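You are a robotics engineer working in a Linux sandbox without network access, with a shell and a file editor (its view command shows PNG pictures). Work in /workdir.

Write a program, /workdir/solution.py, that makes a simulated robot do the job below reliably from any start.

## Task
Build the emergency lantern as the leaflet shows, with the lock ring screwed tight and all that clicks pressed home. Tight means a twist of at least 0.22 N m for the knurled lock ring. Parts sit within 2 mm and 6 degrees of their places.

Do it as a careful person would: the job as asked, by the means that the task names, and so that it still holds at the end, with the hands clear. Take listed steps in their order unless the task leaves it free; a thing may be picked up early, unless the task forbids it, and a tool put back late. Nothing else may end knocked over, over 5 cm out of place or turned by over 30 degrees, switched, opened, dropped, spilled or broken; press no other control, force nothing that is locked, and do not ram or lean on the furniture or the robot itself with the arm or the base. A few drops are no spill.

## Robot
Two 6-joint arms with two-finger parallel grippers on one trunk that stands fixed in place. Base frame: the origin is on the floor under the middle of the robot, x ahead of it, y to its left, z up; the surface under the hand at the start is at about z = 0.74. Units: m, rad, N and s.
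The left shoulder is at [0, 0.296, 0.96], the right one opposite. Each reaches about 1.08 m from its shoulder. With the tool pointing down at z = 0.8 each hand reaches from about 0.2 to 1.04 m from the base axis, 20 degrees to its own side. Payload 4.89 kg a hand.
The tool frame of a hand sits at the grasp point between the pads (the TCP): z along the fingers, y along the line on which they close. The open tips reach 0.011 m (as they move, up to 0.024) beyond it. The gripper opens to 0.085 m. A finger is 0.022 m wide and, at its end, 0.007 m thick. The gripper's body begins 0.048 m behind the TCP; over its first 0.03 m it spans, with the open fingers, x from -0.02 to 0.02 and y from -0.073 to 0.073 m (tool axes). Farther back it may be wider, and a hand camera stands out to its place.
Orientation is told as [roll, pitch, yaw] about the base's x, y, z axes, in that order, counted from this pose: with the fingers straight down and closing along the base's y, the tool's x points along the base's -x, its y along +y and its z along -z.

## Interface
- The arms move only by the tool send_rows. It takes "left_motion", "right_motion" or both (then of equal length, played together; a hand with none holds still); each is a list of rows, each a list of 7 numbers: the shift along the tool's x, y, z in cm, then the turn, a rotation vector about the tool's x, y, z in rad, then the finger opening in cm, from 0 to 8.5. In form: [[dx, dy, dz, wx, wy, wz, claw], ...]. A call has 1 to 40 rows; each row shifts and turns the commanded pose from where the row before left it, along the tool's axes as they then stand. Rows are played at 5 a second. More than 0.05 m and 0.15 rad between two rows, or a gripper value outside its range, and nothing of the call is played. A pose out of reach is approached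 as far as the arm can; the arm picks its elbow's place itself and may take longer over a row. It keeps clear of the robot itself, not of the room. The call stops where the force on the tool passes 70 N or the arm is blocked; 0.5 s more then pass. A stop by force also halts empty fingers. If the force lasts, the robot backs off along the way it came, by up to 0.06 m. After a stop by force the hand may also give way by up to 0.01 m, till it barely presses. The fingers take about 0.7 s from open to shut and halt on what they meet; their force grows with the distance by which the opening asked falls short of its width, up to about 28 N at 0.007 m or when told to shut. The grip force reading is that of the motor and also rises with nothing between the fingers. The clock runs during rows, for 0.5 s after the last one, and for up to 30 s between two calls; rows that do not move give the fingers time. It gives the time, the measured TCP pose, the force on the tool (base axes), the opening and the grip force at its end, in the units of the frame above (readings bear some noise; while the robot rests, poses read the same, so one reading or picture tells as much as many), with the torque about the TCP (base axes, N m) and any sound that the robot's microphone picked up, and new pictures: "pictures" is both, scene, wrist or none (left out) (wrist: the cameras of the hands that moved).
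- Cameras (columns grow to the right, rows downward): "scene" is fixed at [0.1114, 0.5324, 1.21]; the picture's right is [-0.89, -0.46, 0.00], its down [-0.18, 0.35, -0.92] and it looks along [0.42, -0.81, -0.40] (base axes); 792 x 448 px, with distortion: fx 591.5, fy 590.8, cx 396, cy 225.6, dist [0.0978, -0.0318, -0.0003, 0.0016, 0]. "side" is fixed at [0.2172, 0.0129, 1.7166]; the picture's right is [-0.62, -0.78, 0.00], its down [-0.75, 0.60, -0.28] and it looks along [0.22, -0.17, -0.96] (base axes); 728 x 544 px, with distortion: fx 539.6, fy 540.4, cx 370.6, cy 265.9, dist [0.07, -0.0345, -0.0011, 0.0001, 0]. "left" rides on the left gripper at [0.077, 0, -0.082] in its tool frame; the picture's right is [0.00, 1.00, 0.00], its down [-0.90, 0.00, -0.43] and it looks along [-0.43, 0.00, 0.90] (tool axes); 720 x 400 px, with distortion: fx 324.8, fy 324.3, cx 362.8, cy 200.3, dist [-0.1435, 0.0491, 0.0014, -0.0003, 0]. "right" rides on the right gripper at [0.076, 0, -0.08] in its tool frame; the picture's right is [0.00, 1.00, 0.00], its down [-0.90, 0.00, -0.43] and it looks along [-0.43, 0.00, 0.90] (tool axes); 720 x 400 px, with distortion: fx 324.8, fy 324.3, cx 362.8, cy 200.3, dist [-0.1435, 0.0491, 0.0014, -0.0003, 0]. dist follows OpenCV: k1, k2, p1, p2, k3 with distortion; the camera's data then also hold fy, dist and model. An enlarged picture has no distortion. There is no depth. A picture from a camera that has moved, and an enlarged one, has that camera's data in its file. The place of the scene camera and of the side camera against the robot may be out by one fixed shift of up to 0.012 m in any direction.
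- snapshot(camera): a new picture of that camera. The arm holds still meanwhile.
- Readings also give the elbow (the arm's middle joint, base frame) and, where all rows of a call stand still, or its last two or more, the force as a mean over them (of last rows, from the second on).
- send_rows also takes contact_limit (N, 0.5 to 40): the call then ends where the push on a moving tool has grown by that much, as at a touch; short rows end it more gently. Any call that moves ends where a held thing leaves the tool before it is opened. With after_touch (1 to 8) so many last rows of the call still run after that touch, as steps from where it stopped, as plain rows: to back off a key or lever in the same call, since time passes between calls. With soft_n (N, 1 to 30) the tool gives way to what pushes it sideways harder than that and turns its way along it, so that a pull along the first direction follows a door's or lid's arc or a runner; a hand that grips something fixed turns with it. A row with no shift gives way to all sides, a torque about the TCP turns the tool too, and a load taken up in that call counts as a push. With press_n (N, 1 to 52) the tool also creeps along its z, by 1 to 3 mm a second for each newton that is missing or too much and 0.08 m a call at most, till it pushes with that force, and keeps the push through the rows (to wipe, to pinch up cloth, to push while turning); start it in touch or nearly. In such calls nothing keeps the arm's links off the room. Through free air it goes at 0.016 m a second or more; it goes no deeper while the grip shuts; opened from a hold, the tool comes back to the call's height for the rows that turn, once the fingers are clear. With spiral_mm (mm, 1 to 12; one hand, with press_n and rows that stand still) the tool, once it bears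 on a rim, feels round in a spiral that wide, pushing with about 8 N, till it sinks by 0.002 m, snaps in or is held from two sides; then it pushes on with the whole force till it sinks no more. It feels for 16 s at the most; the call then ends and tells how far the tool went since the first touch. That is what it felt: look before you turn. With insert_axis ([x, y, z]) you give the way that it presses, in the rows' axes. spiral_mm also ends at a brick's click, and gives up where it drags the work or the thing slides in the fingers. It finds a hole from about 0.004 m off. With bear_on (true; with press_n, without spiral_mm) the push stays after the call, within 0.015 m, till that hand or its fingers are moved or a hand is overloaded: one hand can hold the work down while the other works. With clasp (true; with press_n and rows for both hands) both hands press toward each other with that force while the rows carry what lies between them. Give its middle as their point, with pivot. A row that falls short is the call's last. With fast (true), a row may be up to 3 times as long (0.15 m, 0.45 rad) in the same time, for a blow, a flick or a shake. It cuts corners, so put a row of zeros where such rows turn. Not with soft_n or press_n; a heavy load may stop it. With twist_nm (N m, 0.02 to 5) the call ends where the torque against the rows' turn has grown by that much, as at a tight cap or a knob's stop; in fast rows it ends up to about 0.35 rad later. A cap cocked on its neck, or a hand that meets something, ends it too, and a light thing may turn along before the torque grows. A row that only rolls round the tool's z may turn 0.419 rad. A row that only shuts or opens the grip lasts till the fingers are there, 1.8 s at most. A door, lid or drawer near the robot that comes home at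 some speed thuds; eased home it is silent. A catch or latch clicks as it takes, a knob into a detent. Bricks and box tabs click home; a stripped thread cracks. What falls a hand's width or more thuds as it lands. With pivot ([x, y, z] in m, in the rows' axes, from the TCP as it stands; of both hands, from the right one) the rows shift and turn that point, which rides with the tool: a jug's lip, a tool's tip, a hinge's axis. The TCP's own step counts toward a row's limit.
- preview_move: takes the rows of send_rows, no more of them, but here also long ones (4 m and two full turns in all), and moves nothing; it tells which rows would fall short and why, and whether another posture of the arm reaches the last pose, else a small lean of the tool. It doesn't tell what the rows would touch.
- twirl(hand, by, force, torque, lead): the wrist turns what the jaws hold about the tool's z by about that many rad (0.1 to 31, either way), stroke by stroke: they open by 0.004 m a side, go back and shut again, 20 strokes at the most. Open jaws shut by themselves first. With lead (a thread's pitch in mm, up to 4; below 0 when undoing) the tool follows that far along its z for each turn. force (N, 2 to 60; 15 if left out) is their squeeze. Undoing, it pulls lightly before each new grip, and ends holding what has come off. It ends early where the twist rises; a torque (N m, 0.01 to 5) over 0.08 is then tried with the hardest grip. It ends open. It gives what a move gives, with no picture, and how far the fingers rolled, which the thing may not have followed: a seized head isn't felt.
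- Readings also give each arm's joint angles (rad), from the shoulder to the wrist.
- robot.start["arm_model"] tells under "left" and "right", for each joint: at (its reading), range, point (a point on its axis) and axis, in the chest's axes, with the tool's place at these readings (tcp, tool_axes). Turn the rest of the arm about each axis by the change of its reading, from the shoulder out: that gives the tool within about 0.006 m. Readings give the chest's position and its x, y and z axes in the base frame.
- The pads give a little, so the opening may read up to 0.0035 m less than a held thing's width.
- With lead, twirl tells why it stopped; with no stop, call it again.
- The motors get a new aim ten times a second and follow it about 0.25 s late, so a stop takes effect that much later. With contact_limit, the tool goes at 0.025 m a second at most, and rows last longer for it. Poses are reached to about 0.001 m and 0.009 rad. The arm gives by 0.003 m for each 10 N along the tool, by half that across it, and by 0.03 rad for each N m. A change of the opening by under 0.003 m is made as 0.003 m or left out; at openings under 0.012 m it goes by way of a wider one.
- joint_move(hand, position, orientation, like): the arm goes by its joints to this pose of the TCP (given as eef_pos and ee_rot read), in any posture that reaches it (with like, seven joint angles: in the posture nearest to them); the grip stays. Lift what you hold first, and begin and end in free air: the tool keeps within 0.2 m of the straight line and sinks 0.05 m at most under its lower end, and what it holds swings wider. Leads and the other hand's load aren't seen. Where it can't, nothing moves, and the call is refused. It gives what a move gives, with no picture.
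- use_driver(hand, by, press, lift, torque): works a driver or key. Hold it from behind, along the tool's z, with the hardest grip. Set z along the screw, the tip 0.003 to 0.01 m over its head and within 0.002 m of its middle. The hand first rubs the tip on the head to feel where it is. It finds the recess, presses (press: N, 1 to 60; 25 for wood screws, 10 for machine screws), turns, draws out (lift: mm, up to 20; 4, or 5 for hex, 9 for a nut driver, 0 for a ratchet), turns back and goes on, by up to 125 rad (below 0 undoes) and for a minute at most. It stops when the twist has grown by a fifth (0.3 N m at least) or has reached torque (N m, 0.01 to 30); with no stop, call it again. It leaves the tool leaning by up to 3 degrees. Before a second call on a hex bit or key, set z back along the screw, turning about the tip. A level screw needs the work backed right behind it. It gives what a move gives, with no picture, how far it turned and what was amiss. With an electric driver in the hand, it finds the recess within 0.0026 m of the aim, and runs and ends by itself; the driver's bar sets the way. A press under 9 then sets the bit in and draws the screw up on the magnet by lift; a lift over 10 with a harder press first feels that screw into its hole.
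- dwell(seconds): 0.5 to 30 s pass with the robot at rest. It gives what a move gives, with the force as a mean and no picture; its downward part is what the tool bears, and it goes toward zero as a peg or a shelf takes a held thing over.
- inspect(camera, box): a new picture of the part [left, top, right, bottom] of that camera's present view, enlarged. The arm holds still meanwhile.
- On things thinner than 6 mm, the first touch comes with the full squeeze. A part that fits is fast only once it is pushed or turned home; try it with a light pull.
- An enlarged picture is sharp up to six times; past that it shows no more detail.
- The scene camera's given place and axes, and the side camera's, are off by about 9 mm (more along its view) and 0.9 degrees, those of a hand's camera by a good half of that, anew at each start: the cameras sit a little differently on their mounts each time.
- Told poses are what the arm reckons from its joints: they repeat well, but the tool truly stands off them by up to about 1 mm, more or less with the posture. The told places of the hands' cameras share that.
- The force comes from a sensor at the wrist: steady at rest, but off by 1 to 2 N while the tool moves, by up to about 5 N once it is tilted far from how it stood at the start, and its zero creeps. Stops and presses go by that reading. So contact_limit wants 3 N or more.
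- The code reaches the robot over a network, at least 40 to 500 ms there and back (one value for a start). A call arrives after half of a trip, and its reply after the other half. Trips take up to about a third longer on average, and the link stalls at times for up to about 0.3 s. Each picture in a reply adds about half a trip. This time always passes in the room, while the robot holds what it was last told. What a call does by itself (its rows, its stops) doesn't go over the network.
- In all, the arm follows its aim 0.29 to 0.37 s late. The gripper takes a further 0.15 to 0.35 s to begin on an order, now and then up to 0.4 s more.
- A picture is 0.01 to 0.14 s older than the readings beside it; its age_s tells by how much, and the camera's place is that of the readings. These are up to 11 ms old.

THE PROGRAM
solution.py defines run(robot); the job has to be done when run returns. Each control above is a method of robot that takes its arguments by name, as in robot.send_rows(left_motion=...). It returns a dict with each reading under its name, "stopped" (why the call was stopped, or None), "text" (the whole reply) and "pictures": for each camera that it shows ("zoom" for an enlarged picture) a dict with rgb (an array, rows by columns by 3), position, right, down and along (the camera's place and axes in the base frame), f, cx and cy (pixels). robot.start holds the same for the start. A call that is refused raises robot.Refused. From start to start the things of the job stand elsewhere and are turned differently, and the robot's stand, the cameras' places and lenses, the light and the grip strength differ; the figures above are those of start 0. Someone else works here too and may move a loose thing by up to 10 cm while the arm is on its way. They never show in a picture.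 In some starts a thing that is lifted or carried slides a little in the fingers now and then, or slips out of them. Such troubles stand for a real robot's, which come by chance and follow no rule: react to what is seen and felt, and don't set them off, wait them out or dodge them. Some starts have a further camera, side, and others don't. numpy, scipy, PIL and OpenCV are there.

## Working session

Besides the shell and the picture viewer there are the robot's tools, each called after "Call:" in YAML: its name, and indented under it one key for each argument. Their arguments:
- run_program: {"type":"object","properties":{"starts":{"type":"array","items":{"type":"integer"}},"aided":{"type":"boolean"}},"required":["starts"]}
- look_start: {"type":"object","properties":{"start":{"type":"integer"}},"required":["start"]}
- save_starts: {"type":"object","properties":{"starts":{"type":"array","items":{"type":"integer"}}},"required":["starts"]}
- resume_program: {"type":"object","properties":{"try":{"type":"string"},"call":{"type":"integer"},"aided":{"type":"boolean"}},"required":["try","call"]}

Start 0 reads:
clock: 0.0
left_eef_pos: [0.5597, 0.029, 1.0289]
left_ee_rot: [0.0, 0.0, 0.002]
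left_wrist_force: [0.0, 0.0, 0.0]
left_moment: [0.0, 0.0, 0.0]
left_width: 0.0851
left_grip_force: 0.0
left_joint angles: [0.452, 0.333, 0.0, 1.471, 1.805, 1.571, 0.452]
left_elbow: [0.1821, 0.353, 1.362]
right_eef_pos: [0.4529, -0.4231, 0.9829]
right_ee_rot: [0.0, 0.0, 0.0]
right_wrist_force: [0.0, 0.0, 0.0]
right_moment: [0.0, 0.0, 0.0]
right_width: 0.0851
right_grip_force: 0.2
right_joint angles: [-0.358, -0.22, 0.0, 2.183, 1.962, 1.571, -0.358]
right_elbow: [-0.0239, -0.3811, 1.375]
chest position: [0.0002, 0.0001, 0.9601]
chest axes: [[1.0, 0.0004, 0.0], [-0.0004, 1.0, 0.0], [0.0, 0.0, 1.0]]
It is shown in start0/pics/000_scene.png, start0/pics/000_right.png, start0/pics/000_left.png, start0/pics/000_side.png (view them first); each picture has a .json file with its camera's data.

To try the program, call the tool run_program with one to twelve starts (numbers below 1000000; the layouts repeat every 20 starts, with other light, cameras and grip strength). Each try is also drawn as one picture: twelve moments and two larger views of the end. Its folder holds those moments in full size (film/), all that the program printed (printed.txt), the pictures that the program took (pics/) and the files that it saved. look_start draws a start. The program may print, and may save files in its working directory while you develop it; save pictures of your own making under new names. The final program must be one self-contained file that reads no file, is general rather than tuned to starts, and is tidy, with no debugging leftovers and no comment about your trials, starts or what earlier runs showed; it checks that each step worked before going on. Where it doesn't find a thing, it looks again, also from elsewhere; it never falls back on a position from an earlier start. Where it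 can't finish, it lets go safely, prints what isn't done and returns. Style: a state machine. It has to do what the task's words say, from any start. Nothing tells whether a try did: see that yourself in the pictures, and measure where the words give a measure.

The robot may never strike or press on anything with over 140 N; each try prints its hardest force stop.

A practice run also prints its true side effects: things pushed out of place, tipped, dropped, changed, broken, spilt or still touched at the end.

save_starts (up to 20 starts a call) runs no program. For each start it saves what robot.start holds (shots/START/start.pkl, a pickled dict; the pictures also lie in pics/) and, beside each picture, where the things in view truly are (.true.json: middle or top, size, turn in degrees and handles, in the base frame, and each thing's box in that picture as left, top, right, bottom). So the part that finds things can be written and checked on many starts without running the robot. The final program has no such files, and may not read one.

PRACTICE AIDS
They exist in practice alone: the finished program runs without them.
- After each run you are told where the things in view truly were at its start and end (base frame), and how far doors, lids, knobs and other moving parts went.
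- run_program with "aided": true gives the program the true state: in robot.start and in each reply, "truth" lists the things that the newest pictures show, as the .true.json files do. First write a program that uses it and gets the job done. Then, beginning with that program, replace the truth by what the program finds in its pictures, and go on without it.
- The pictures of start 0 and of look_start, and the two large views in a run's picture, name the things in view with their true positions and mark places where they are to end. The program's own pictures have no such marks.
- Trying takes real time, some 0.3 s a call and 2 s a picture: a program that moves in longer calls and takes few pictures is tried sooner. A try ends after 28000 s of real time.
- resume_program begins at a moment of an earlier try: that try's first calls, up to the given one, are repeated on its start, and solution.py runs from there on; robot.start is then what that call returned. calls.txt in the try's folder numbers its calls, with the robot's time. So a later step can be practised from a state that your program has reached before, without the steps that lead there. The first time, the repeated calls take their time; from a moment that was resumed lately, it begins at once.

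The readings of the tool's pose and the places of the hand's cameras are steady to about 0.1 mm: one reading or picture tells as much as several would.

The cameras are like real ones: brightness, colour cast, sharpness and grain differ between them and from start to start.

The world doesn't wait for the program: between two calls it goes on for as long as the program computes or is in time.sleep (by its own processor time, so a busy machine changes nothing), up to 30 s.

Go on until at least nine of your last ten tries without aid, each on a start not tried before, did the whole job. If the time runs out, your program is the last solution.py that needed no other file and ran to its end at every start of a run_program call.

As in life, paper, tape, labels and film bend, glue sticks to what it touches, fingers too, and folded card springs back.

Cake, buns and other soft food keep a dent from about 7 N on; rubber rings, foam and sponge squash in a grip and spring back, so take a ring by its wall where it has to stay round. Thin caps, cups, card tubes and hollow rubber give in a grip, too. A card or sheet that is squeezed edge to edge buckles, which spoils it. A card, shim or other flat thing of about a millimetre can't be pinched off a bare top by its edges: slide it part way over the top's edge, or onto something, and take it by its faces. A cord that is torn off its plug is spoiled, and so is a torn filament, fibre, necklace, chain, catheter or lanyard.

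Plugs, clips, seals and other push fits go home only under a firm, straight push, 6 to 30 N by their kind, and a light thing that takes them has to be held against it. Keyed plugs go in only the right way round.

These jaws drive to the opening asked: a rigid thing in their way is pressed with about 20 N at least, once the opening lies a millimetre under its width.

```bash
cd /workdir; ls -laR . | head -50; for f in start0/pics/*.json; do echo $f; cat $f; echo; done; nproc; free -g; python3 -V
```

```text
.:
total 16
drwxr-xr-x  4 agent agent 4096 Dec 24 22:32 .
drwxr-xr-x 22 root  root  4096 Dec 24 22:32 ..
drwxr-xr-x  2 agent agent 4096 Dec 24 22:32 pics
drwxr-xr-x  3 agent agent 4096 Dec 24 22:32 start0

./pics:
total 8
drwxr-xr-x 2 agent agent 4096 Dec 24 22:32 .
drwxr-xr-x 4 agent agent 4096 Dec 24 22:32 ..

./start0:
total 12
drwxr-xr-x 3 agent agent 4096 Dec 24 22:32 .
drwxr-xr-x 4 agent agent 4096 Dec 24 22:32 ..
drwxr-xr-x 2 agent agent 4096 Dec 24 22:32 pics

./start0/pics:
total 1812
drwxr-xr-x 2 agent agent   4096 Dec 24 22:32 .
drwxr-xr-x 3 agent agent   4096 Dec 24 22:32 ..
-rw-r--r-- 1 agent agent    273 Jan  1  1970 000_left.json
-rw-r--r-- 1 agent agent 404312 Jan  1  1970 000_left.png
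-rw-r--r-- 1 agent agent    275 Jan  1  1970 000_right.json
-rw-r--r-- 1 agent agent 338312 Jan  1  1970 000_right.png
-rw-r--r-- 1 agent agent    275 Jan  1  1970 000_scene.json
-rw-r--r-- 1 agent agent 465126 Jan  1  1970 000_scene.png
-rw-r--r-- 1 agent agent    276 Jan  1  1970 000_side.json
-rw-r--r-- 1 agent agent 614624 Jan  1  1970 000_side.png
start0/pics/000_left.json
{"position": [0.483, 0.0286, 1.1107], "right": [-0.0004, 1.0, 0.0012], "down": [0.9019, -0.0001, 0.432], "along": [0.4319, 0.0012, -0.9019], "f": 324.8, "cx": 362.8, "cy": 200.3, "fy": 324.3, "dist": [-0.1435, 0.0491, 0.0014, -0.0003, 0], "model": "radial", "age_s": 0.028}
start0/pics/000_right.json
{"position": [0.3764, -0.4227, 1.0615], "right": [0.0001, 1.0, 0.0016], "down": [0.9019, -0.0008, 0.4318], "along": [0.4318, 0.0014, -0.9019], "f": 324.8, "cx": 362.8, "cy": 200.3, "fy": 324.3, "dist": [-0.1435, 0.0491, 0.0014, -0.0003, 0], "model": "radial", "age_s": 0.035}
start0/pics/000_scene.json
{"position": [0.1114, 0.5324, 1.21], "right": [-0.888, -0.4599, 0.0], "down": [-0.1827, 0.3527, -0.9177], "along": [0.4221, -0.8149, -0.3972], "f": 591.5, "cx": 396.0, "cy": 225.6, "fy": 590.8, "dist": [0.0978, -0.0318, -0.0003, 0.0016, 0], "model": "radial", "age_s": 0.086}
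start0/pics/000_side.json
{"position": [0.2172, 0.0129, 1.7166], "right": [-0.6198, -0.7848, 0.0], "down": [-0.7535, 0.5951, -0.2793], "along": [0.2192, -0.1731, -0.9602], "f": 539.6, "cx": 370.6, "cy": 265.9, "fy": 540.4, "dist": [0.07, -0.0345, -0.0011, 0.0001, 0], "model": "radial", "age_s": 0.052}
2
               total        used        free      shared  buff/cache   available
Mem:               3           0           3           0           0           3
Swap:              0           0           0
Python 3.13.15
```

View /workdir/start0/pics/000_scene.png

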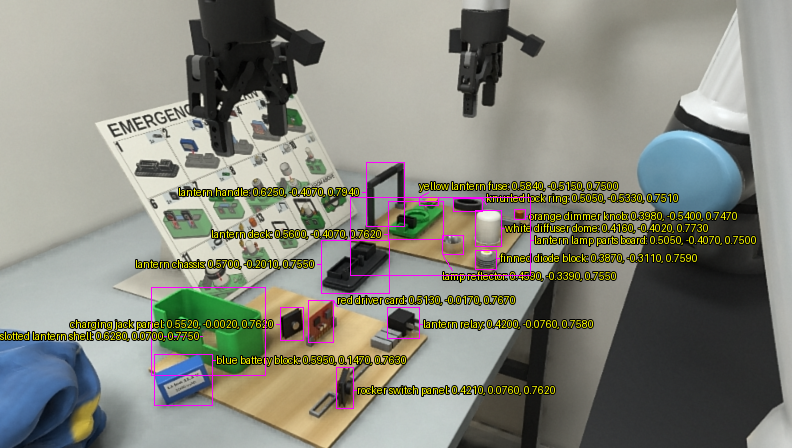

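View /workdir/start0/pics/000_right.png

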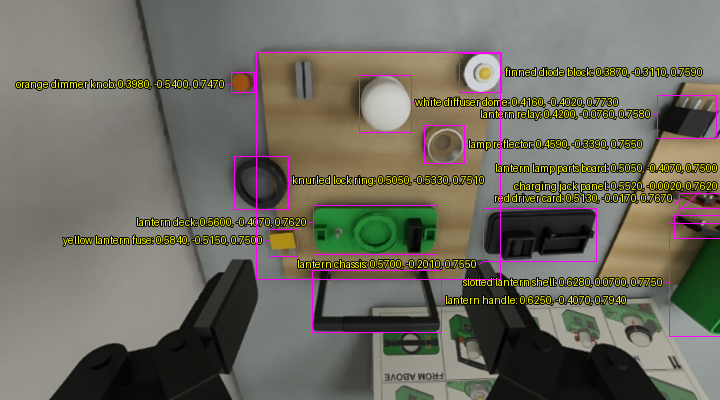

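View /workdir/start0/pics/000_left.png

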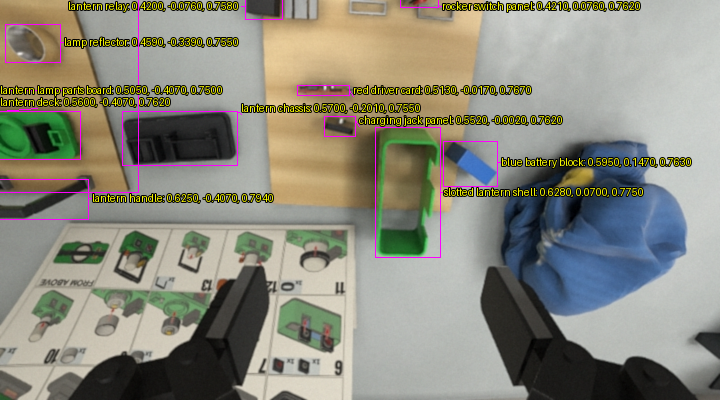

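View /workdir/start0/pics/000_side.png

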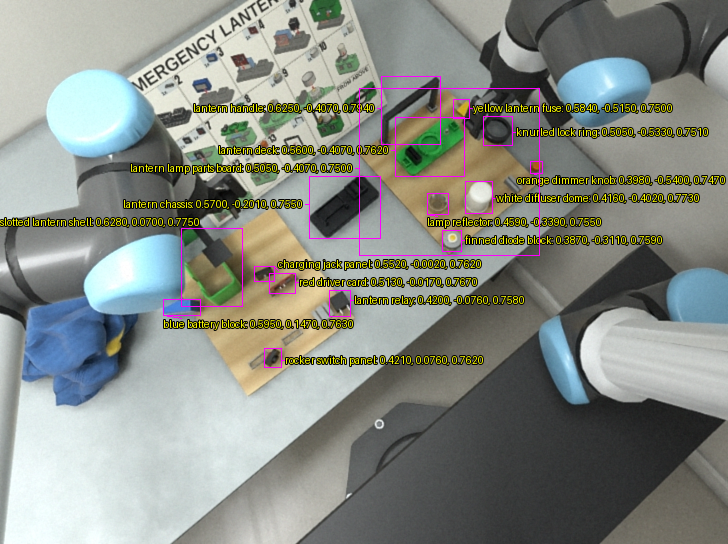

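Call:
save_starts:
  starts: [0,1,2,3,4,5,6,7,8,9,10,11,12,13,14,15,16,17,18,19]

```text
shots/0: start.pkl, pics/000_scene.true.json, pics/000_right.true.json, pics/000_left.true.json, pics/000_side.true.json
shots/1: start.pkl, pics/000_scene.true.json, pics/000_right.true.json, pics/000_left.true.json, pics/000_side.true.json
shots/2: start.pkl, pics/000_scene.true.json, pics/000_right.true.json, pics/000_left.true.json, pics/000_side.true.json
shots/3: start.pkl, pics/000_scene.true.json, pics/000_right.true.json, pics/000_left.true.json, pics/000_side.true.json
shots/4: start.pkl, pics/000_scene.true.json, pics/000_right.true.json, pics/000_left.true.json, pics/000_side.true.json
shots/5: start.pkl, pics/000_scene.true.json, pics/000_right.true.json, pics/000_left.true.json, pics/000_side.true.json
shots/6: start.pkl, pics/000_scene.true.json, pics/000_right.true.json, pics/000_left.true.json, pics/000_side.true.json
shots/7: start.pkl, pics/000_scene.true.json, pics/000_right.true.json, pics/000_left.true.json, pics/000_side.true.json
shots/8: start.pkl, pics/000_scene.true.json, pics/000_right.true.json, pics/000_left.true.json, pics/000_side.true.json
shots/9: start.pkl, pics/000_scene.true.json, pics/000_right.true.json, pics/000_left.true.json, pics/000_side.true.json
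shots/10: start.pkl, pics/000_scene.true.json, pics/000_right.true.json, pics/000_left.true.json, pics/000_side.true.json
shots/11: start.pkl, pics/000_scene.true.json, pics/000_right.true.json, pics/000_left.true.json, pics/000_side.true.json
shots/12: start.pkl, pics/000_scene.true.json, pics/000_right.true.json, pics/000_left.true.json, pics/000_side.true.json
shots/13: start.pkl, pics/000_scene.true.json, pics/000_right.true.json, pics/000_left.true.json, pics/000_side.true.json
shots/14: start.pkl, pics/000_scene.true.json, pics/000_right.true.json, pics/000_left.true.json, pics/000_side.true.json
shots/15: start.pkl, pics/000_scene.true.json, pics/000_right.true.json, pics/000_left.true.json, pics/000_side.true.json
shots/16: start.pkl, pics/000_scene.true.json, pics/000_right.true.json, pics/000_left.true.json, pics/000_side.true.json
shots/17: start.pkl, pics/000_scene.true.json, pics/000_right.true.json, pics/000_left.true.json, pics/000_side.true.json
shots/18: start.pkl, pics/000_scene.true.json, pics/000_right.true.json, pics/000_left.true.json, pics/000_side.true.json
shots/19: start.pkl, pics/000_scene.true.json, pics/000_right.true.json, pics/000_left.true.json, pics/000_side.true.json
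```

```bash
cd /workdir; ls -R shots | head -40; cat shots/0/pics/*scene*.true.json; python3 -c "
import pickle
d=pickle.load(open('shots/0/start.pkl','rb'))
for k,v in d.items():
    if k=='pictures':
        for c,p in v.items(): print(c,{a:(b if a!='rgb' else b.shape) for a,b in p.items()})
    else: print(k,':',v)
"; pip list 2>/dev/null
```

```text
shots:
0
1
10
11
12
13
14
15
16
17
18
19
2
3
4
5
6
7
8
9

shots/0:
pics
start.pkl

shots/0/pics:
000_left.json
000_left.png
000_left.true.json
000_right.json
000_right.png
000_right.true.json
000_scene.json
000_scene.png
000_scene.true.json
000_side.json
000_side.png
000_side.true.json

{"time_s": 0.0, "things": [{"name": "lantern chassis", "centre": [0.57, -0.201, 0.755], "size": [0.138, 0.058, 0.031], "yaw": -88.0, "tilt": 0, "foot_top_z": [0.74, 0.771], "box": [321, 240, 389, 293]}, {"name": "blue battery block", "centre": [0.595, 0.147, 0.763], "size": [0.052, 0.02, 0.036], "yaw": -125.0, "tilt": 12, "foot_top_z": [0.74, 0.786], "box": [154, 354, 212, 405]}, {"name": "red driver card", "centre": [0.513, -0.017, 0.767], "size": [0.05, 0.006, 0.042], "yaw": -93.0, "tilt": 2, "foot_top_z": [0.746, 0.788], "box": [308, 300, 333, 342]}, {"name": "rocker switch panel", "centre": [0.421, 0.076, 0.762], "size": [0.031, 0.017, 0.032], "yaw": 109.0, "tilt": 0, "foot_top_z": [0.746, 0.778], "box": [336, 367, 353, 408]}, {"name": "charging jack panel", "centre": [0.552, -0.002, 0.762], "size": [0.031, 0.015, 0.032], "yaw": 76.0, "tilt": 0, "foot_top_z": [0.746, 0.778], "box": [280, 307, 303, 340]}, {"name": "finned diode block", "centre": [0.387, -0.311, 0.759], "size": [0.034, 0.034, 0.025], "yaw": 83.0, "tilt": 0, "foot_top_z": [0.746, 0.771], "box": [475, 250, 496, 269]}, {"name": "lamp reflector", "centre": [0.459, -0.339,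 0.755], "size": [0.035, 0.035, 0.018], "yaw": 170.0, "tilt": 0, "foot_top_z": [0.746, 0.764], "box": [442, 235, 463, 254]}, {"name": "white diffuser dome", "centre": [0.416, -0.402, 0.773], "size": [0.046, 0.046, 0.054], "yaw": 16.0, "tilt": 0, "foot_top_z": [0.746, 0.799], "box": [475, 210, 501, 246]}, {"name": "lantern relay", "centre": [0.42, -0.076, 0.758], "size": [0.028, 0.024, 0.038], "yaw": 83.0, "tilt": 90, "foot_top_z": [0.746, 0.77], "box": [387, 307, 419, 338]}, {"name": "slotted lantern shell", "centre": [0.628, 0.07, 0.775], "size": [0.138, 0.058, 0.058], "yaw": 178.0, "tilt": 0, "foot_top_z": [0.746, 0.804], "box": [151, 287, 265, 375]}, {"name": "lantern deck", "centre": [0.56, -0.407, 0.762], "size": [0.138, 0.058, 0.032], "yaw": -90.0, "tilt": 0, "foot_top_z": [0.746, 0.778], "box": [388, 201, 443, 239]}, {"name": "knurled lock ring", "centre": [0.505, -0.533, 0.751], "size": [0.057, 0.057, 0.013], "yaw": 135.0, "tilt": 9, "foot_top_z": [0.738, 0.763], "box": [453, 198, 482, 211]}, {"name": "orange dimmer knob", "centre": [0.398, -0.54, 0.747], "size": [0.018, 0.018, 0.015], "yaw": 25.0, "tilt": 0, "foot_top_z": [0.74, 0.755], "box": [514, 209, 525, 219]}, {"name": "yellow lantern fuse", "centre": [0.584, -0.515, 0.75], "size": [0.009, 0.029, 0.034], "yaw": -76.0, "tilt": 90, "foot_top_z": [0.746, 0.755], "box": [419, 197, 438, 205]}, {"name": "lantern handle", "centre": [0.625, -0.407, 0.794], "size": [0.13, 0.014, 0.097], "yaw": -90.0, "tilt": 0, "foot_top_z": [0.746, 0.843], "box": [366, 162, 404, 226]}, {"name": "lantern lamp parts board", "centre": [0.505, -0.407, 0.75], "size": [0.23, 0.27, 0.02], "yaw": -90.0, "tilt": 0, "foot_top_z": [0.74, 0.76], "box": [350, 197, 530, 275]}]}stopped : None
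text : clock: 0.0
left_eef_pos: [0.5597, 0.029, 1.0289]
left_ee_rot: [0.0, 0.0, 0.002]
left_wrist_force: [0.0, 0.0, 0.0]
left_moment: [0.0, 0.0, 0.0]
left_width: 0.0851
left_grip_force: 0.0
left_joint angles: [0.452, 0.333, 0.0, 1.471, 1.805, 1.571, 0.452]
left_elbow: [0.1821, 0.353, 1.362]
right_eef_pos: [0.4529, -0.4231, 0.9829]
right_ee_rot: [0.0, 0.0, 0.0]
right_wrist_force: [0.0, 0.0, 0.0]
right_moment: [0.0, 0.0, 0.0]
right_width: 0.0851
right_grip_force: 0.2
right_joint angles: [-0.358, -0.22, 0.0, 2.183, 1.962, 1.571, -0.358]
right_elbow: [-0.0239, -0.3811, 1.375]
chest position: [0.0002, 0.0001, 0.9601]
chest axes: [[1.0, 0.0004, 0.0], [-0.0004, 1.0, 0.0], [0.0, 0.0, 1.0]]
clock : 0.0
left_eef_pos : [0.5597, 0.029, 1.0289]
left_ee_rot : [0.0, 0.0, 0.002]
left_wrist_force : [0.0, 0.0, 0.0]
left_moment : [0.0, 0.0, 0.0]
left_width : 0.0851
left_grip_force : 0.0
left_joint angles : [0.452, 0.333, 0.0, 1.471, 1.805, 1.571, 0.452]
left_elbow : [0.1821, 0.353, 1.362]
right_eef_pos : [0.4529, -0.4231, 0.9829]
right_ee_rot : [0.0, 0.0, 0.0]
right_wrist_force : [0.0, 0.0, 0.0]
right_moment : [0.0, 0.0, 0.0]
right_width : 0.0851
right_grip_force : 0.2
right_joint angles : [-0.358, -0.22, 0.0, 2.183, 1.962, 1.571, -0.358]
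right_elbow : [-0.0239, -0.3811, 1.375]
chest position : [0.0002, 0.0001, 0.9601]
chest axes : [[1.0, 0.0004, 0.0], [-0.0004, 1.0, 0.0], [0.0, 0.0, 1.0]]
scene {'position': array([0.1114, 0.5324, 1.21  ]), 'right': array([-0.888 , -0.4599,  0.    ]), 'down': array([-0.1827,  0.3527, -0.9177]), 'along': array([ 0.4221, -0.8149, -0.3972]), 'f': 591.5, 'cx': 396.0, 'cy': 225.6, 'fy': 590.8, 'dist': array([ 0.0978, -0.0318, -0.0003,  0.0016,  0.    ]), 'model': 'radial', 'age_s': 0.086, 'rgb': (448, 792, 3)}
right {'position': array([ 0.3764, -0.4227,  1.0615]), 'right': array([1.0e-04, 1.0e+00, 1.6e-03]), 'down': array([ 9.019e-01, -8.000e-04,  4.318e-01]), 'along': array([ 0.4318,  0.0014, -0.9019]), 'f': 324.8, 'cx': 362.8, 'cy': 200.3, 'fy': 324.3, 'dist': array([-0.1435,  0.0491,  0.0014, -0.0003,  0.    ]), 'model': 'radial', 'age_s': 0.035, 'rgb': (400, 720, 3)}
left {'position': array([0.483 , 0.0286, 1.1107]), 'right': array([-4.0e-04,  1.0e+00,  1.2e-03]), 'down': array([ 9.019e-01, -1.000e-04,  4.320e-01]), 'along': array([ 0.4319,  0.0012, -0.9019]), 'f': 324.8, 'cx': 362.8, 'cy': 200.3, 'fy': 324.3, 'dist': array([-0.1435,  0.0491,  0.0014, -0.0003,  0.    ]), 'model': 'radial', 'age_s': 0.028, 'rgb': (400, 720, 3)}
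side {'position': array([0.2172, 0.0129, 1.7166]), 'right': array([-0.6198, -0.7848,  0.    ]), 'down': array([-0.7535,  0.5951, -0.2793]), 'along': array([ 0.2192, -0.1731, -0.9602]), 'f': 539.6, 'cx': 370.6, 'cy': 265.9, 'fy': 540.4, 'dist': array([ 0.07  , -0.0345, -0.0011,  0.0001,  0.    ]), 'model': 'radial', 'age_s': 0.052, 'rgb': (544, 728, 3)}
arm_model : {'left': {'at': [0.45169, 0.33318, 0.0, 1.47096, 1.80415, 1.57062, 0.45204], 'range': [[-2.96706, 2.96706], [-1.65806, 1.95477], [0.0, 0.0], [0.03491, 2.86234], [-1.15192, 4.76475], [-2.96706, 2.96706], [-3.05433, 3.05433]], 'point': [[0.06, 0.42, 0.0], [-0.0002, 0.2958, 0.0], [-0.0002, 0.2958, 0.0], [0.182, 0.353, 0.4016], [0.5251, 0.1866, 0.311], [0.4697, 0.0723, 0.311], [0.5597, 0.0287, 0.211]], 'axis': [[0.0, 0.0, -1.0], [0.4364, 0.8997, 0.0], [0.0, 0.0, 0.0], [0.4364, 0.8997, 0.0], [-0.4364, -0.8997, 0.0], [0.8997, -0.4364, 0.0], [0.0001, 0.0002, 1.0]], 'slides': [False, False, False, False, False, False, False], 'tcp': [0.5597, 0.0286, 0.0689], 'tool_axes': [[-1.0, -0.0005, 0.0001], [-0.0005, 1.0, -0.0002], [-0.0001, -0.0002, -1.0]]}, 'right': {'at': [-0.35692, -0.21991, 0.0, 2.18306, 1.96262, 1.57027, -0.35692], 'range': [[-2.96706, 2.96706], [-1.65806, 1.95477], [0.0, 0.0], [0.03491, 2.86234], [-1.15192, 4.76475], [-2.96706, 2.96706], [-3.05433, 3.05433]], 'point': [[0.06, -0.42, 0.0], [0.1082, -0.2907, 0.0], [0.1082, -0.2907, 0.0], [-0.0244, -0.381, 0.4148], [0.3149, -0.5076, 0.2649], [0.3593, -0.3886, 0.2649], [0.453, -0.4235, 0.1648]], 'axis': [[0.0, 0.0, 1.0], [0.3494, 0.937, 0.0], [0.0, 0.0, 0.0], [0.3494, 0.937, 0.0], [-0.3494, -0.937, 0.0], [-0.937, 0.3494, 0.0005], [-0.0003, 0.0006, -1.0]], 'slides': [False, False, False, False, False, False, False], 'tcp': [0.4529, -0.4234, 0.0228], 'tool_axes':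 [[-1.0, 0.0, 0.0003], [0.0, 1.0, 0.0006], [-0.0003, 0.0006, -1.0]]}}
```

```bash
cd /workdir; python3 -c "
import numpy, scipy, cv2, PIL
print(numpy.__version__, scipy.__version__, cv2.__version__, PIL.__version__)
import pkgutil
print([m.name for m in pkgutil.iter_modules() if not m.name.startswith('_')][:400])
"; which gcc g++ cc
python3 - <<'E'
import json,glob
for s in range(20):
    T={}
    for f in glob.glob(f'shots/{s}/pics/*.true.json'):
        for t in json.load(open(f))['things']: T[t['name']]=t
    print('---',s)
    for n in sorted(T):
        t=T[n]; print(f"  {n:28s}",t['centre'],t['size'],t['yaw'],t['tilt'],t['foot_top_z'], {k:v for k,v in t.items() if k not in('name','centre','size','yaw','tilt','foot_top_z','box')} or '')
    if s>=3: break
E
```

```text
2.3.5 1.16.1 4.12.0 12.3.0
['cv2', 'robot_link', 'abc', 'antigravity', 'argparse', 'ast', 'asyncio', 'base64', 'bdb', 'bisect', 'bz2', 'cProfile', 'calendar', 'cmd', 'code', 'codecs', 'codeop', 'collections', 'colorsys', 'compileall', 'concurrent', 'configparser', 'contextlib', 'contextvars', 'copy', 'copyreg', 'csv', 'ctypes', 'curses', 'dataclasses', 'datetime', 'dbm', 'decimal', 'difflib', 'dis', 'doctest', 'email', 'encodings', 'ensurepip', 'enum', 'filecmp', 'fileinput', 'fnmatch', 'fractions', 'ftplib', 'functools', 'genericpath', 'getopt', 'getpass', 'gettext', 'glob', 'graphlib', 'gzip', 'hashlib', 'heapq', 'hmac', 'html', 'http', 'idlelib', 'imaplib', 'importlib', 'inspect', 'io', 'ipaddress', 'json', 'keyword', 'linecache', 'locale', 'logging', 'lzma', 'mailbox', 'mimetypes', 'modulefinder', 'multiprocessing', 'netrc', 'ntpath', 'nturl2path', 'numbers', 'opcode', 'operator', 'optparse', 'os', 'pathlib', 'pdb', 'pickle', 'pickletools', 'pkgutil', 'platform', 'plistlib', 'poplib', 'posixpath',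 'pprint', 'profile', 'pstats', 'pty', 'py_compile', 'pyclbr', 'pydoc', 'pydoc_data', 'queue', 'quopri', 'random', 're', 'reprlib', 'rlcompleter', 'runpy', 'sched', 'secrets', 'selectors', 'shelve', 'shlex', 'shutil', 'signal', 'site', 'smtplib', 'socket', 'socketserver', 'sqlite3', 'sre_compile', 'sre_constants', 'sre_parse', 'ssl', 'stat', 'statistics', 'string', 'stringprep', 'struct', 'subprocess', 'symtable', 'sysconfig', 'tabnanny', 'tarfile', 'tempfile', 'test', 'textwrap', 'this', 'threading', 'timeit', 'tkinter', 'token', 'tokenize', 'tomllib', 'trace', 'traceback', 'tracemalloc', 'tty', 'turtle', 'turtledemo', 'types', 'typing', 'unittest', 'urllib', 'uuid', 'venv', 'warnings', 'wave', 'weakref', 'webbrowser', 'wsgiref', 'xml', 'xmlrpc', 'zipapp', 'zipfile', 'zipimport', 'zoneinfo', 'array', 'binascii', 'cmath', 'fcntl', 'grp', 'math', 'mmap', 'pyexpat', 'readline', 'resource', 'select', 'syslog', 'termios', 'unicodedata', 'xxlimited', 'xxlimited_35', 'xxsubtype', 'zlib', 'OpenGL', 'PIL', 'absl', 'etils', 'fsspec', 'glfw', 'importlib_resources', 'mujoco', 'numpy', 'scipy', 'typing_extensions', 'zipp']
--- 0
  blue battery block           [0.595, 0.147, 0.763] [0.052, 0.02, 0.036] -125.0 12 [0.74, 0.786] 
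  charging jack panel          [0.552, -0.002, 0.762] [0.031, 0.015, 0.032] 76.0 0 [0.746, 0.778] 
  finned diode block           [0.387, -0.311, 0.759] [0.034, 0.034, 0.025] 83.0 0 [0.746, 0.771] 
  knurled lock ring            [0.505, -0.533, 0.751] [0.057, 0.057, 0.013] 135.0 9 [0.738, 0.763] 
  lamp reflector               [0.459, -0.339, 0.755] [0.035, 0.035, 0.018] 170.0 0 [0.746, 0.764] 
  lantern chassis              [0.57, -0.201, 0.755] [0.138, 0.058, 0.031] -88.0 0 [0.74, 0.771] 
  lantern deck                 [0.56, -0.407, 0.762] [0.138, 0.058, 0.032] -90.0 0 [0.746, 0.778] 
  lantern handle               [0.625, -0.407, 0.794] [0.13, 0.014, 0.097] -90.0 0 [0.746, 0.843] 
  lantern lamp parts board     [0.505, -0.407, 0.75] [0.23, 0.27, 0.02] -90.0 0 [0.74, 0.76] 
  lantern relay                [0.42, -0.076, 0.758] [0.028, 0.024, 0.038] 83.0 90 [0.746, 0.77] 
  orange dimmer knob           [0.398, -0.54, 0.747] [0.018, 0.018, 0.015] 25.0 0 [0.74, 0.755] 
  red driver card              [0.513, -0.017, 0.767] [0.05, 0.006, 0.042] -93.0 2 [0.746, 0.788] 
  rocker switch panel          [0.421, 0.076, 0.762] [0.031, 0.017, 0.032] 109.0 0 [0.746, 0.778] 
  slotted lantern shell        [0.628, 0.07, 0.775] [0.138, 0.058, 0.058] 178.0 0 [0.746, 0.804] 
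  white diffuser dome          [0.416, -0.402, 0.773] [0.046, 0.046, 0.054] 16.0 0 [0.746, 0.799] 
  yellow lantern fuse          [0.584, -0.515, 0.75] [0.009, 0.029, 0.034] -76.0 90 [0.746, 0.755] 
--- 1
  blue battery block           [0.689, 0.165, 0.764] [0.052, 0.02, 0.036] -122.0 0 [0.746, 0.782] 
  charging jack panel          [0.576, 0.152, 0.762] [0.031, 0.015, 0.032] -79.0 0 [0.746, 0.778] 
  finned diode block           [0.481, -0.293, 0.759] [0.034, 0.034, 0.025] -135.0 0 [0.746, 0.771] 
  knurled lock ring            [0.623, -0.479, 0.751] [0.057, 0.057, 0.013] 70.0 10 [0.739, 0.764] 
  lamp reflector               [0.553, -0.287, 0.755] [0.035, 0.035, 0.018] 41.0 0 [0.746, 0.764] 
  lantern chassis              [0.609, -0.173, 0.755] [0.138, 0.058, 0.031] 168.0 0 [0.74, 0.771] 
  lantern deck                 [0.66, -0.357, 0.762] [0.138, 0.058, 0.032] -90.0 0 [0.746, 0.778] 
  lantern handle               [0.725, -0.357, 0.794] [0.13, 0.014, 0.097] -90.0 0 [0.746, 0.843] 
  lantern lamp parts board     [0.605, -0.357, 0.75] [0.23, 0.27, 0.02] -90.0 0 [0.74, 0.76] 
  lantern relay                [0.459, 0.027, 0.756] [0.028, 0.024, 0.038] -28.0 95 [0.74, 0.773] 
  orange dimmer knob           [0.554, -0.408, 0.753] [0.018, 0.018, 0.015] 179.0 0 [0.746, 0.761] 
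  red driver card              [0.59, 0.032, 0.767] [0.05, 0.006, 0.042] -94.0 2 [0.746, 0.788] 
  rocker switch panel          [0.56, 0.098, 0.762] [0.031, 0.017, 0.032] -135.0 0 [0.746, 0.778] 
  slotted lantern shell        [0.695, 0.047, 0.775] [0.138, 0.058, 0.058] 140.0 0 [0.746, 0.804] 
  white diffuser dome          [0.57, -0.349, 0.773] [0.046, 0.046, 0.054] -90.0 0 [0.746, 0.799] 
  yellow lantern fuse          [0.548, -0.518, 0.744] [0.009, 0.029, 0.034] 130.0 90 [0.74, 0.749] 
--- 2
  blue battery block           [0.628, 0.044, 0.764] [0.052, 0.02, 0.036] 162.0 0 [0.746, 0.782] 
  charging jack panel          [0.609, -0.01, 0.762] [0.031, 0.015, 0.032] 65.0 0 [0.746, 0.778] 
  finned diode block           [0.529, -0.353, 0.759] [0.034, 0.034, 0.025] -147.0 0 [0.746, 0.771] 
  knurled lock ring            [0.638, -0.408, 0.752] [0.057, 0.057, 0.013] 0.0 0 [0.746, 0.759] 
  lamp reflector               [0.784, -0.34, 0.754] [0.035, 0.035, 0.018] 122.0 16 [0.738, 0.769] 
  lantern chassis              [0.719, -0.234, 0.755] [0.138, 0.058, 0.031] -35.0 0 [0.74, 0.771] 
  lantern deck                 [0.71, -0.457, 0.762] [0.138, 0.058, 0.032] -90.0 0 [0.746, 0.778] 
  lantern handle               [0.775, -0.457, 0.794] [0.13, 0.014, 0.097] -90.0 0 [0.746, 0.843] 
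  lantern lamp parts board     [0.655, -0.457, 0.75] [0.23, 0.27, 0.02] -90.0 0 [0.74, 0.76] 
  lantern relay                [0.528, -0.014, 0.758] [0.028, 0.024, 0.038] 109.0 90 [0.746, 0.77] 
  orange dimmer knob           [0.647, -0.497, 0.753] [0.018, 0.018, 0.015] -58.0 0 [0.746, 0.761] 
  red driver card              [0.649, -0.061, 0.767] [0.05, 0.006, 0.042] -90.0 2 [0.746, 0.788] 
  rocker switch panel          [0.568, 0.049, 0.762] [0.031, 0.017, 0.032] -90.0 0 [0.746, 0.778] 
  slotted lantern shell        [0.742, -0.048, 0.775] [0.138, 0.058, 0.058] -13.0 0 [0.746, 0.804] 
  white diffuser dome          [0.739, -0.571, 0.773] [0.046, 0.046, 0.054] -12.0 0 [0.746, 0.799] 
  yellow lantern fuse          [0.563, -0.581, 0.749] [0.009, 0.029, 0.034] -90.0 97 [0.74, 0.757] 
--- 3
  blue battery block           [0.445, -0.02, 0.764] [0.052, 0.02, 0.036] -96.0 0 [0.746, 0.782] 
  charging jack panel          [0.547, -0.057, 0.762] [0.031, 0.015, 0.032] 170.0 0 [0.746, 0.778] 
  finned diode block           [0.363, -0.38, 0.757] [0.034, 0.034, 0.025] -90.0 18 [0.74, 0.774] 
  knurled lock ring            [0.516, -0.595, 0.75] [0.057, 0.057, 0.013] 169.0 7 [0.739, 0.76] 
  lamp reflector               [0.47, -0.377, 0.755] [0.035, 0.035, 0.018] -90.0 0 [0.746, 0.764] 
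  lantern chassis              [0.546, -0.246, 0.755] [0.138, 0.058, 0.031] -95.0 0 [0.74, 0.771] 
  lantern deck                 [0.56, -0.457, 0.762] [0.138, 0.058, 0.032] -90.0 0 [0.746, 0.778] 
  lantern handle               [0.625, -0.457, 0.794] [0.13, 0.014, 0.097] -90.0 0 [0.746, 0.843] 
  lantern lamp parts board     [0.505, -0.457, 0.75] [0.23, 0.27, 0.02] -90.0 0 [0.74, 0.76] 
  lantern relay                [0.367, -0.142, 0.757] [0.028, 0.024, 0.038] -70.0 108 [0.74, 0.774] 
  orange dimmer knob           [0.44, -0.52, 0.753] [0.018, 0.018, 0.015] 85.0 0 [0.746, 0.761] 
  red driver card              [0.492, -0.068, 0.767] [0.05, 0.006, 0.042] -90.0 2 [0.746, 0.788] 
  rocker switch panel          [0.434, 0.078, 0.762] [0.031, 0.017, 0.032] 108.0 0 [0.746, 0.778] 
  slotted lantern shell        [0.617, -0.08, 0.775] [0.138, 0.058, 0.058] -83.0 0 [0.746, 0.804] 
  white diffuser dome          [0.483, -0.447, 0.773] [0.046, 0.046, 0.054] -176.0 0 [0.746, 0.799] 
  yellow lantern fuse          [0.427, -0.449, 0.75] [0.009, 0.029, 0.034] -158.0 90 [0.746, 0.755] which: no gcc in (/usr/local/sbin:/usr/local/bin:/usr/sbin:/usr/bin:/sbin:/bin)
which: no g++ in (/usr/local/sbin:/usr/local/bin:/usr/sbin:/usr/bin:/sbin:/bin)
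which: no cc in (/usr/local/sbin:/usr/local/bin:/usr/sbin:/usr/bin:/sbin:/bin)
```

```bash
cd /workdir; python3 - <<'E'
import cv2,numpy as np
for k in range(2):
    ims=[cv2.imread(f'shots/{s}/pics/000_side.png') for s in range(k*6+0,k*6+6)]
    ims=[cv2.resize(i,(660,493)) for i in ims]
    cv2.imwrite(f'/tmp/side{k}.png',np.vstack([np.hstack(ims[:3]),np.hstack(ims[3:])]))
E
```

```text
(no output)
```

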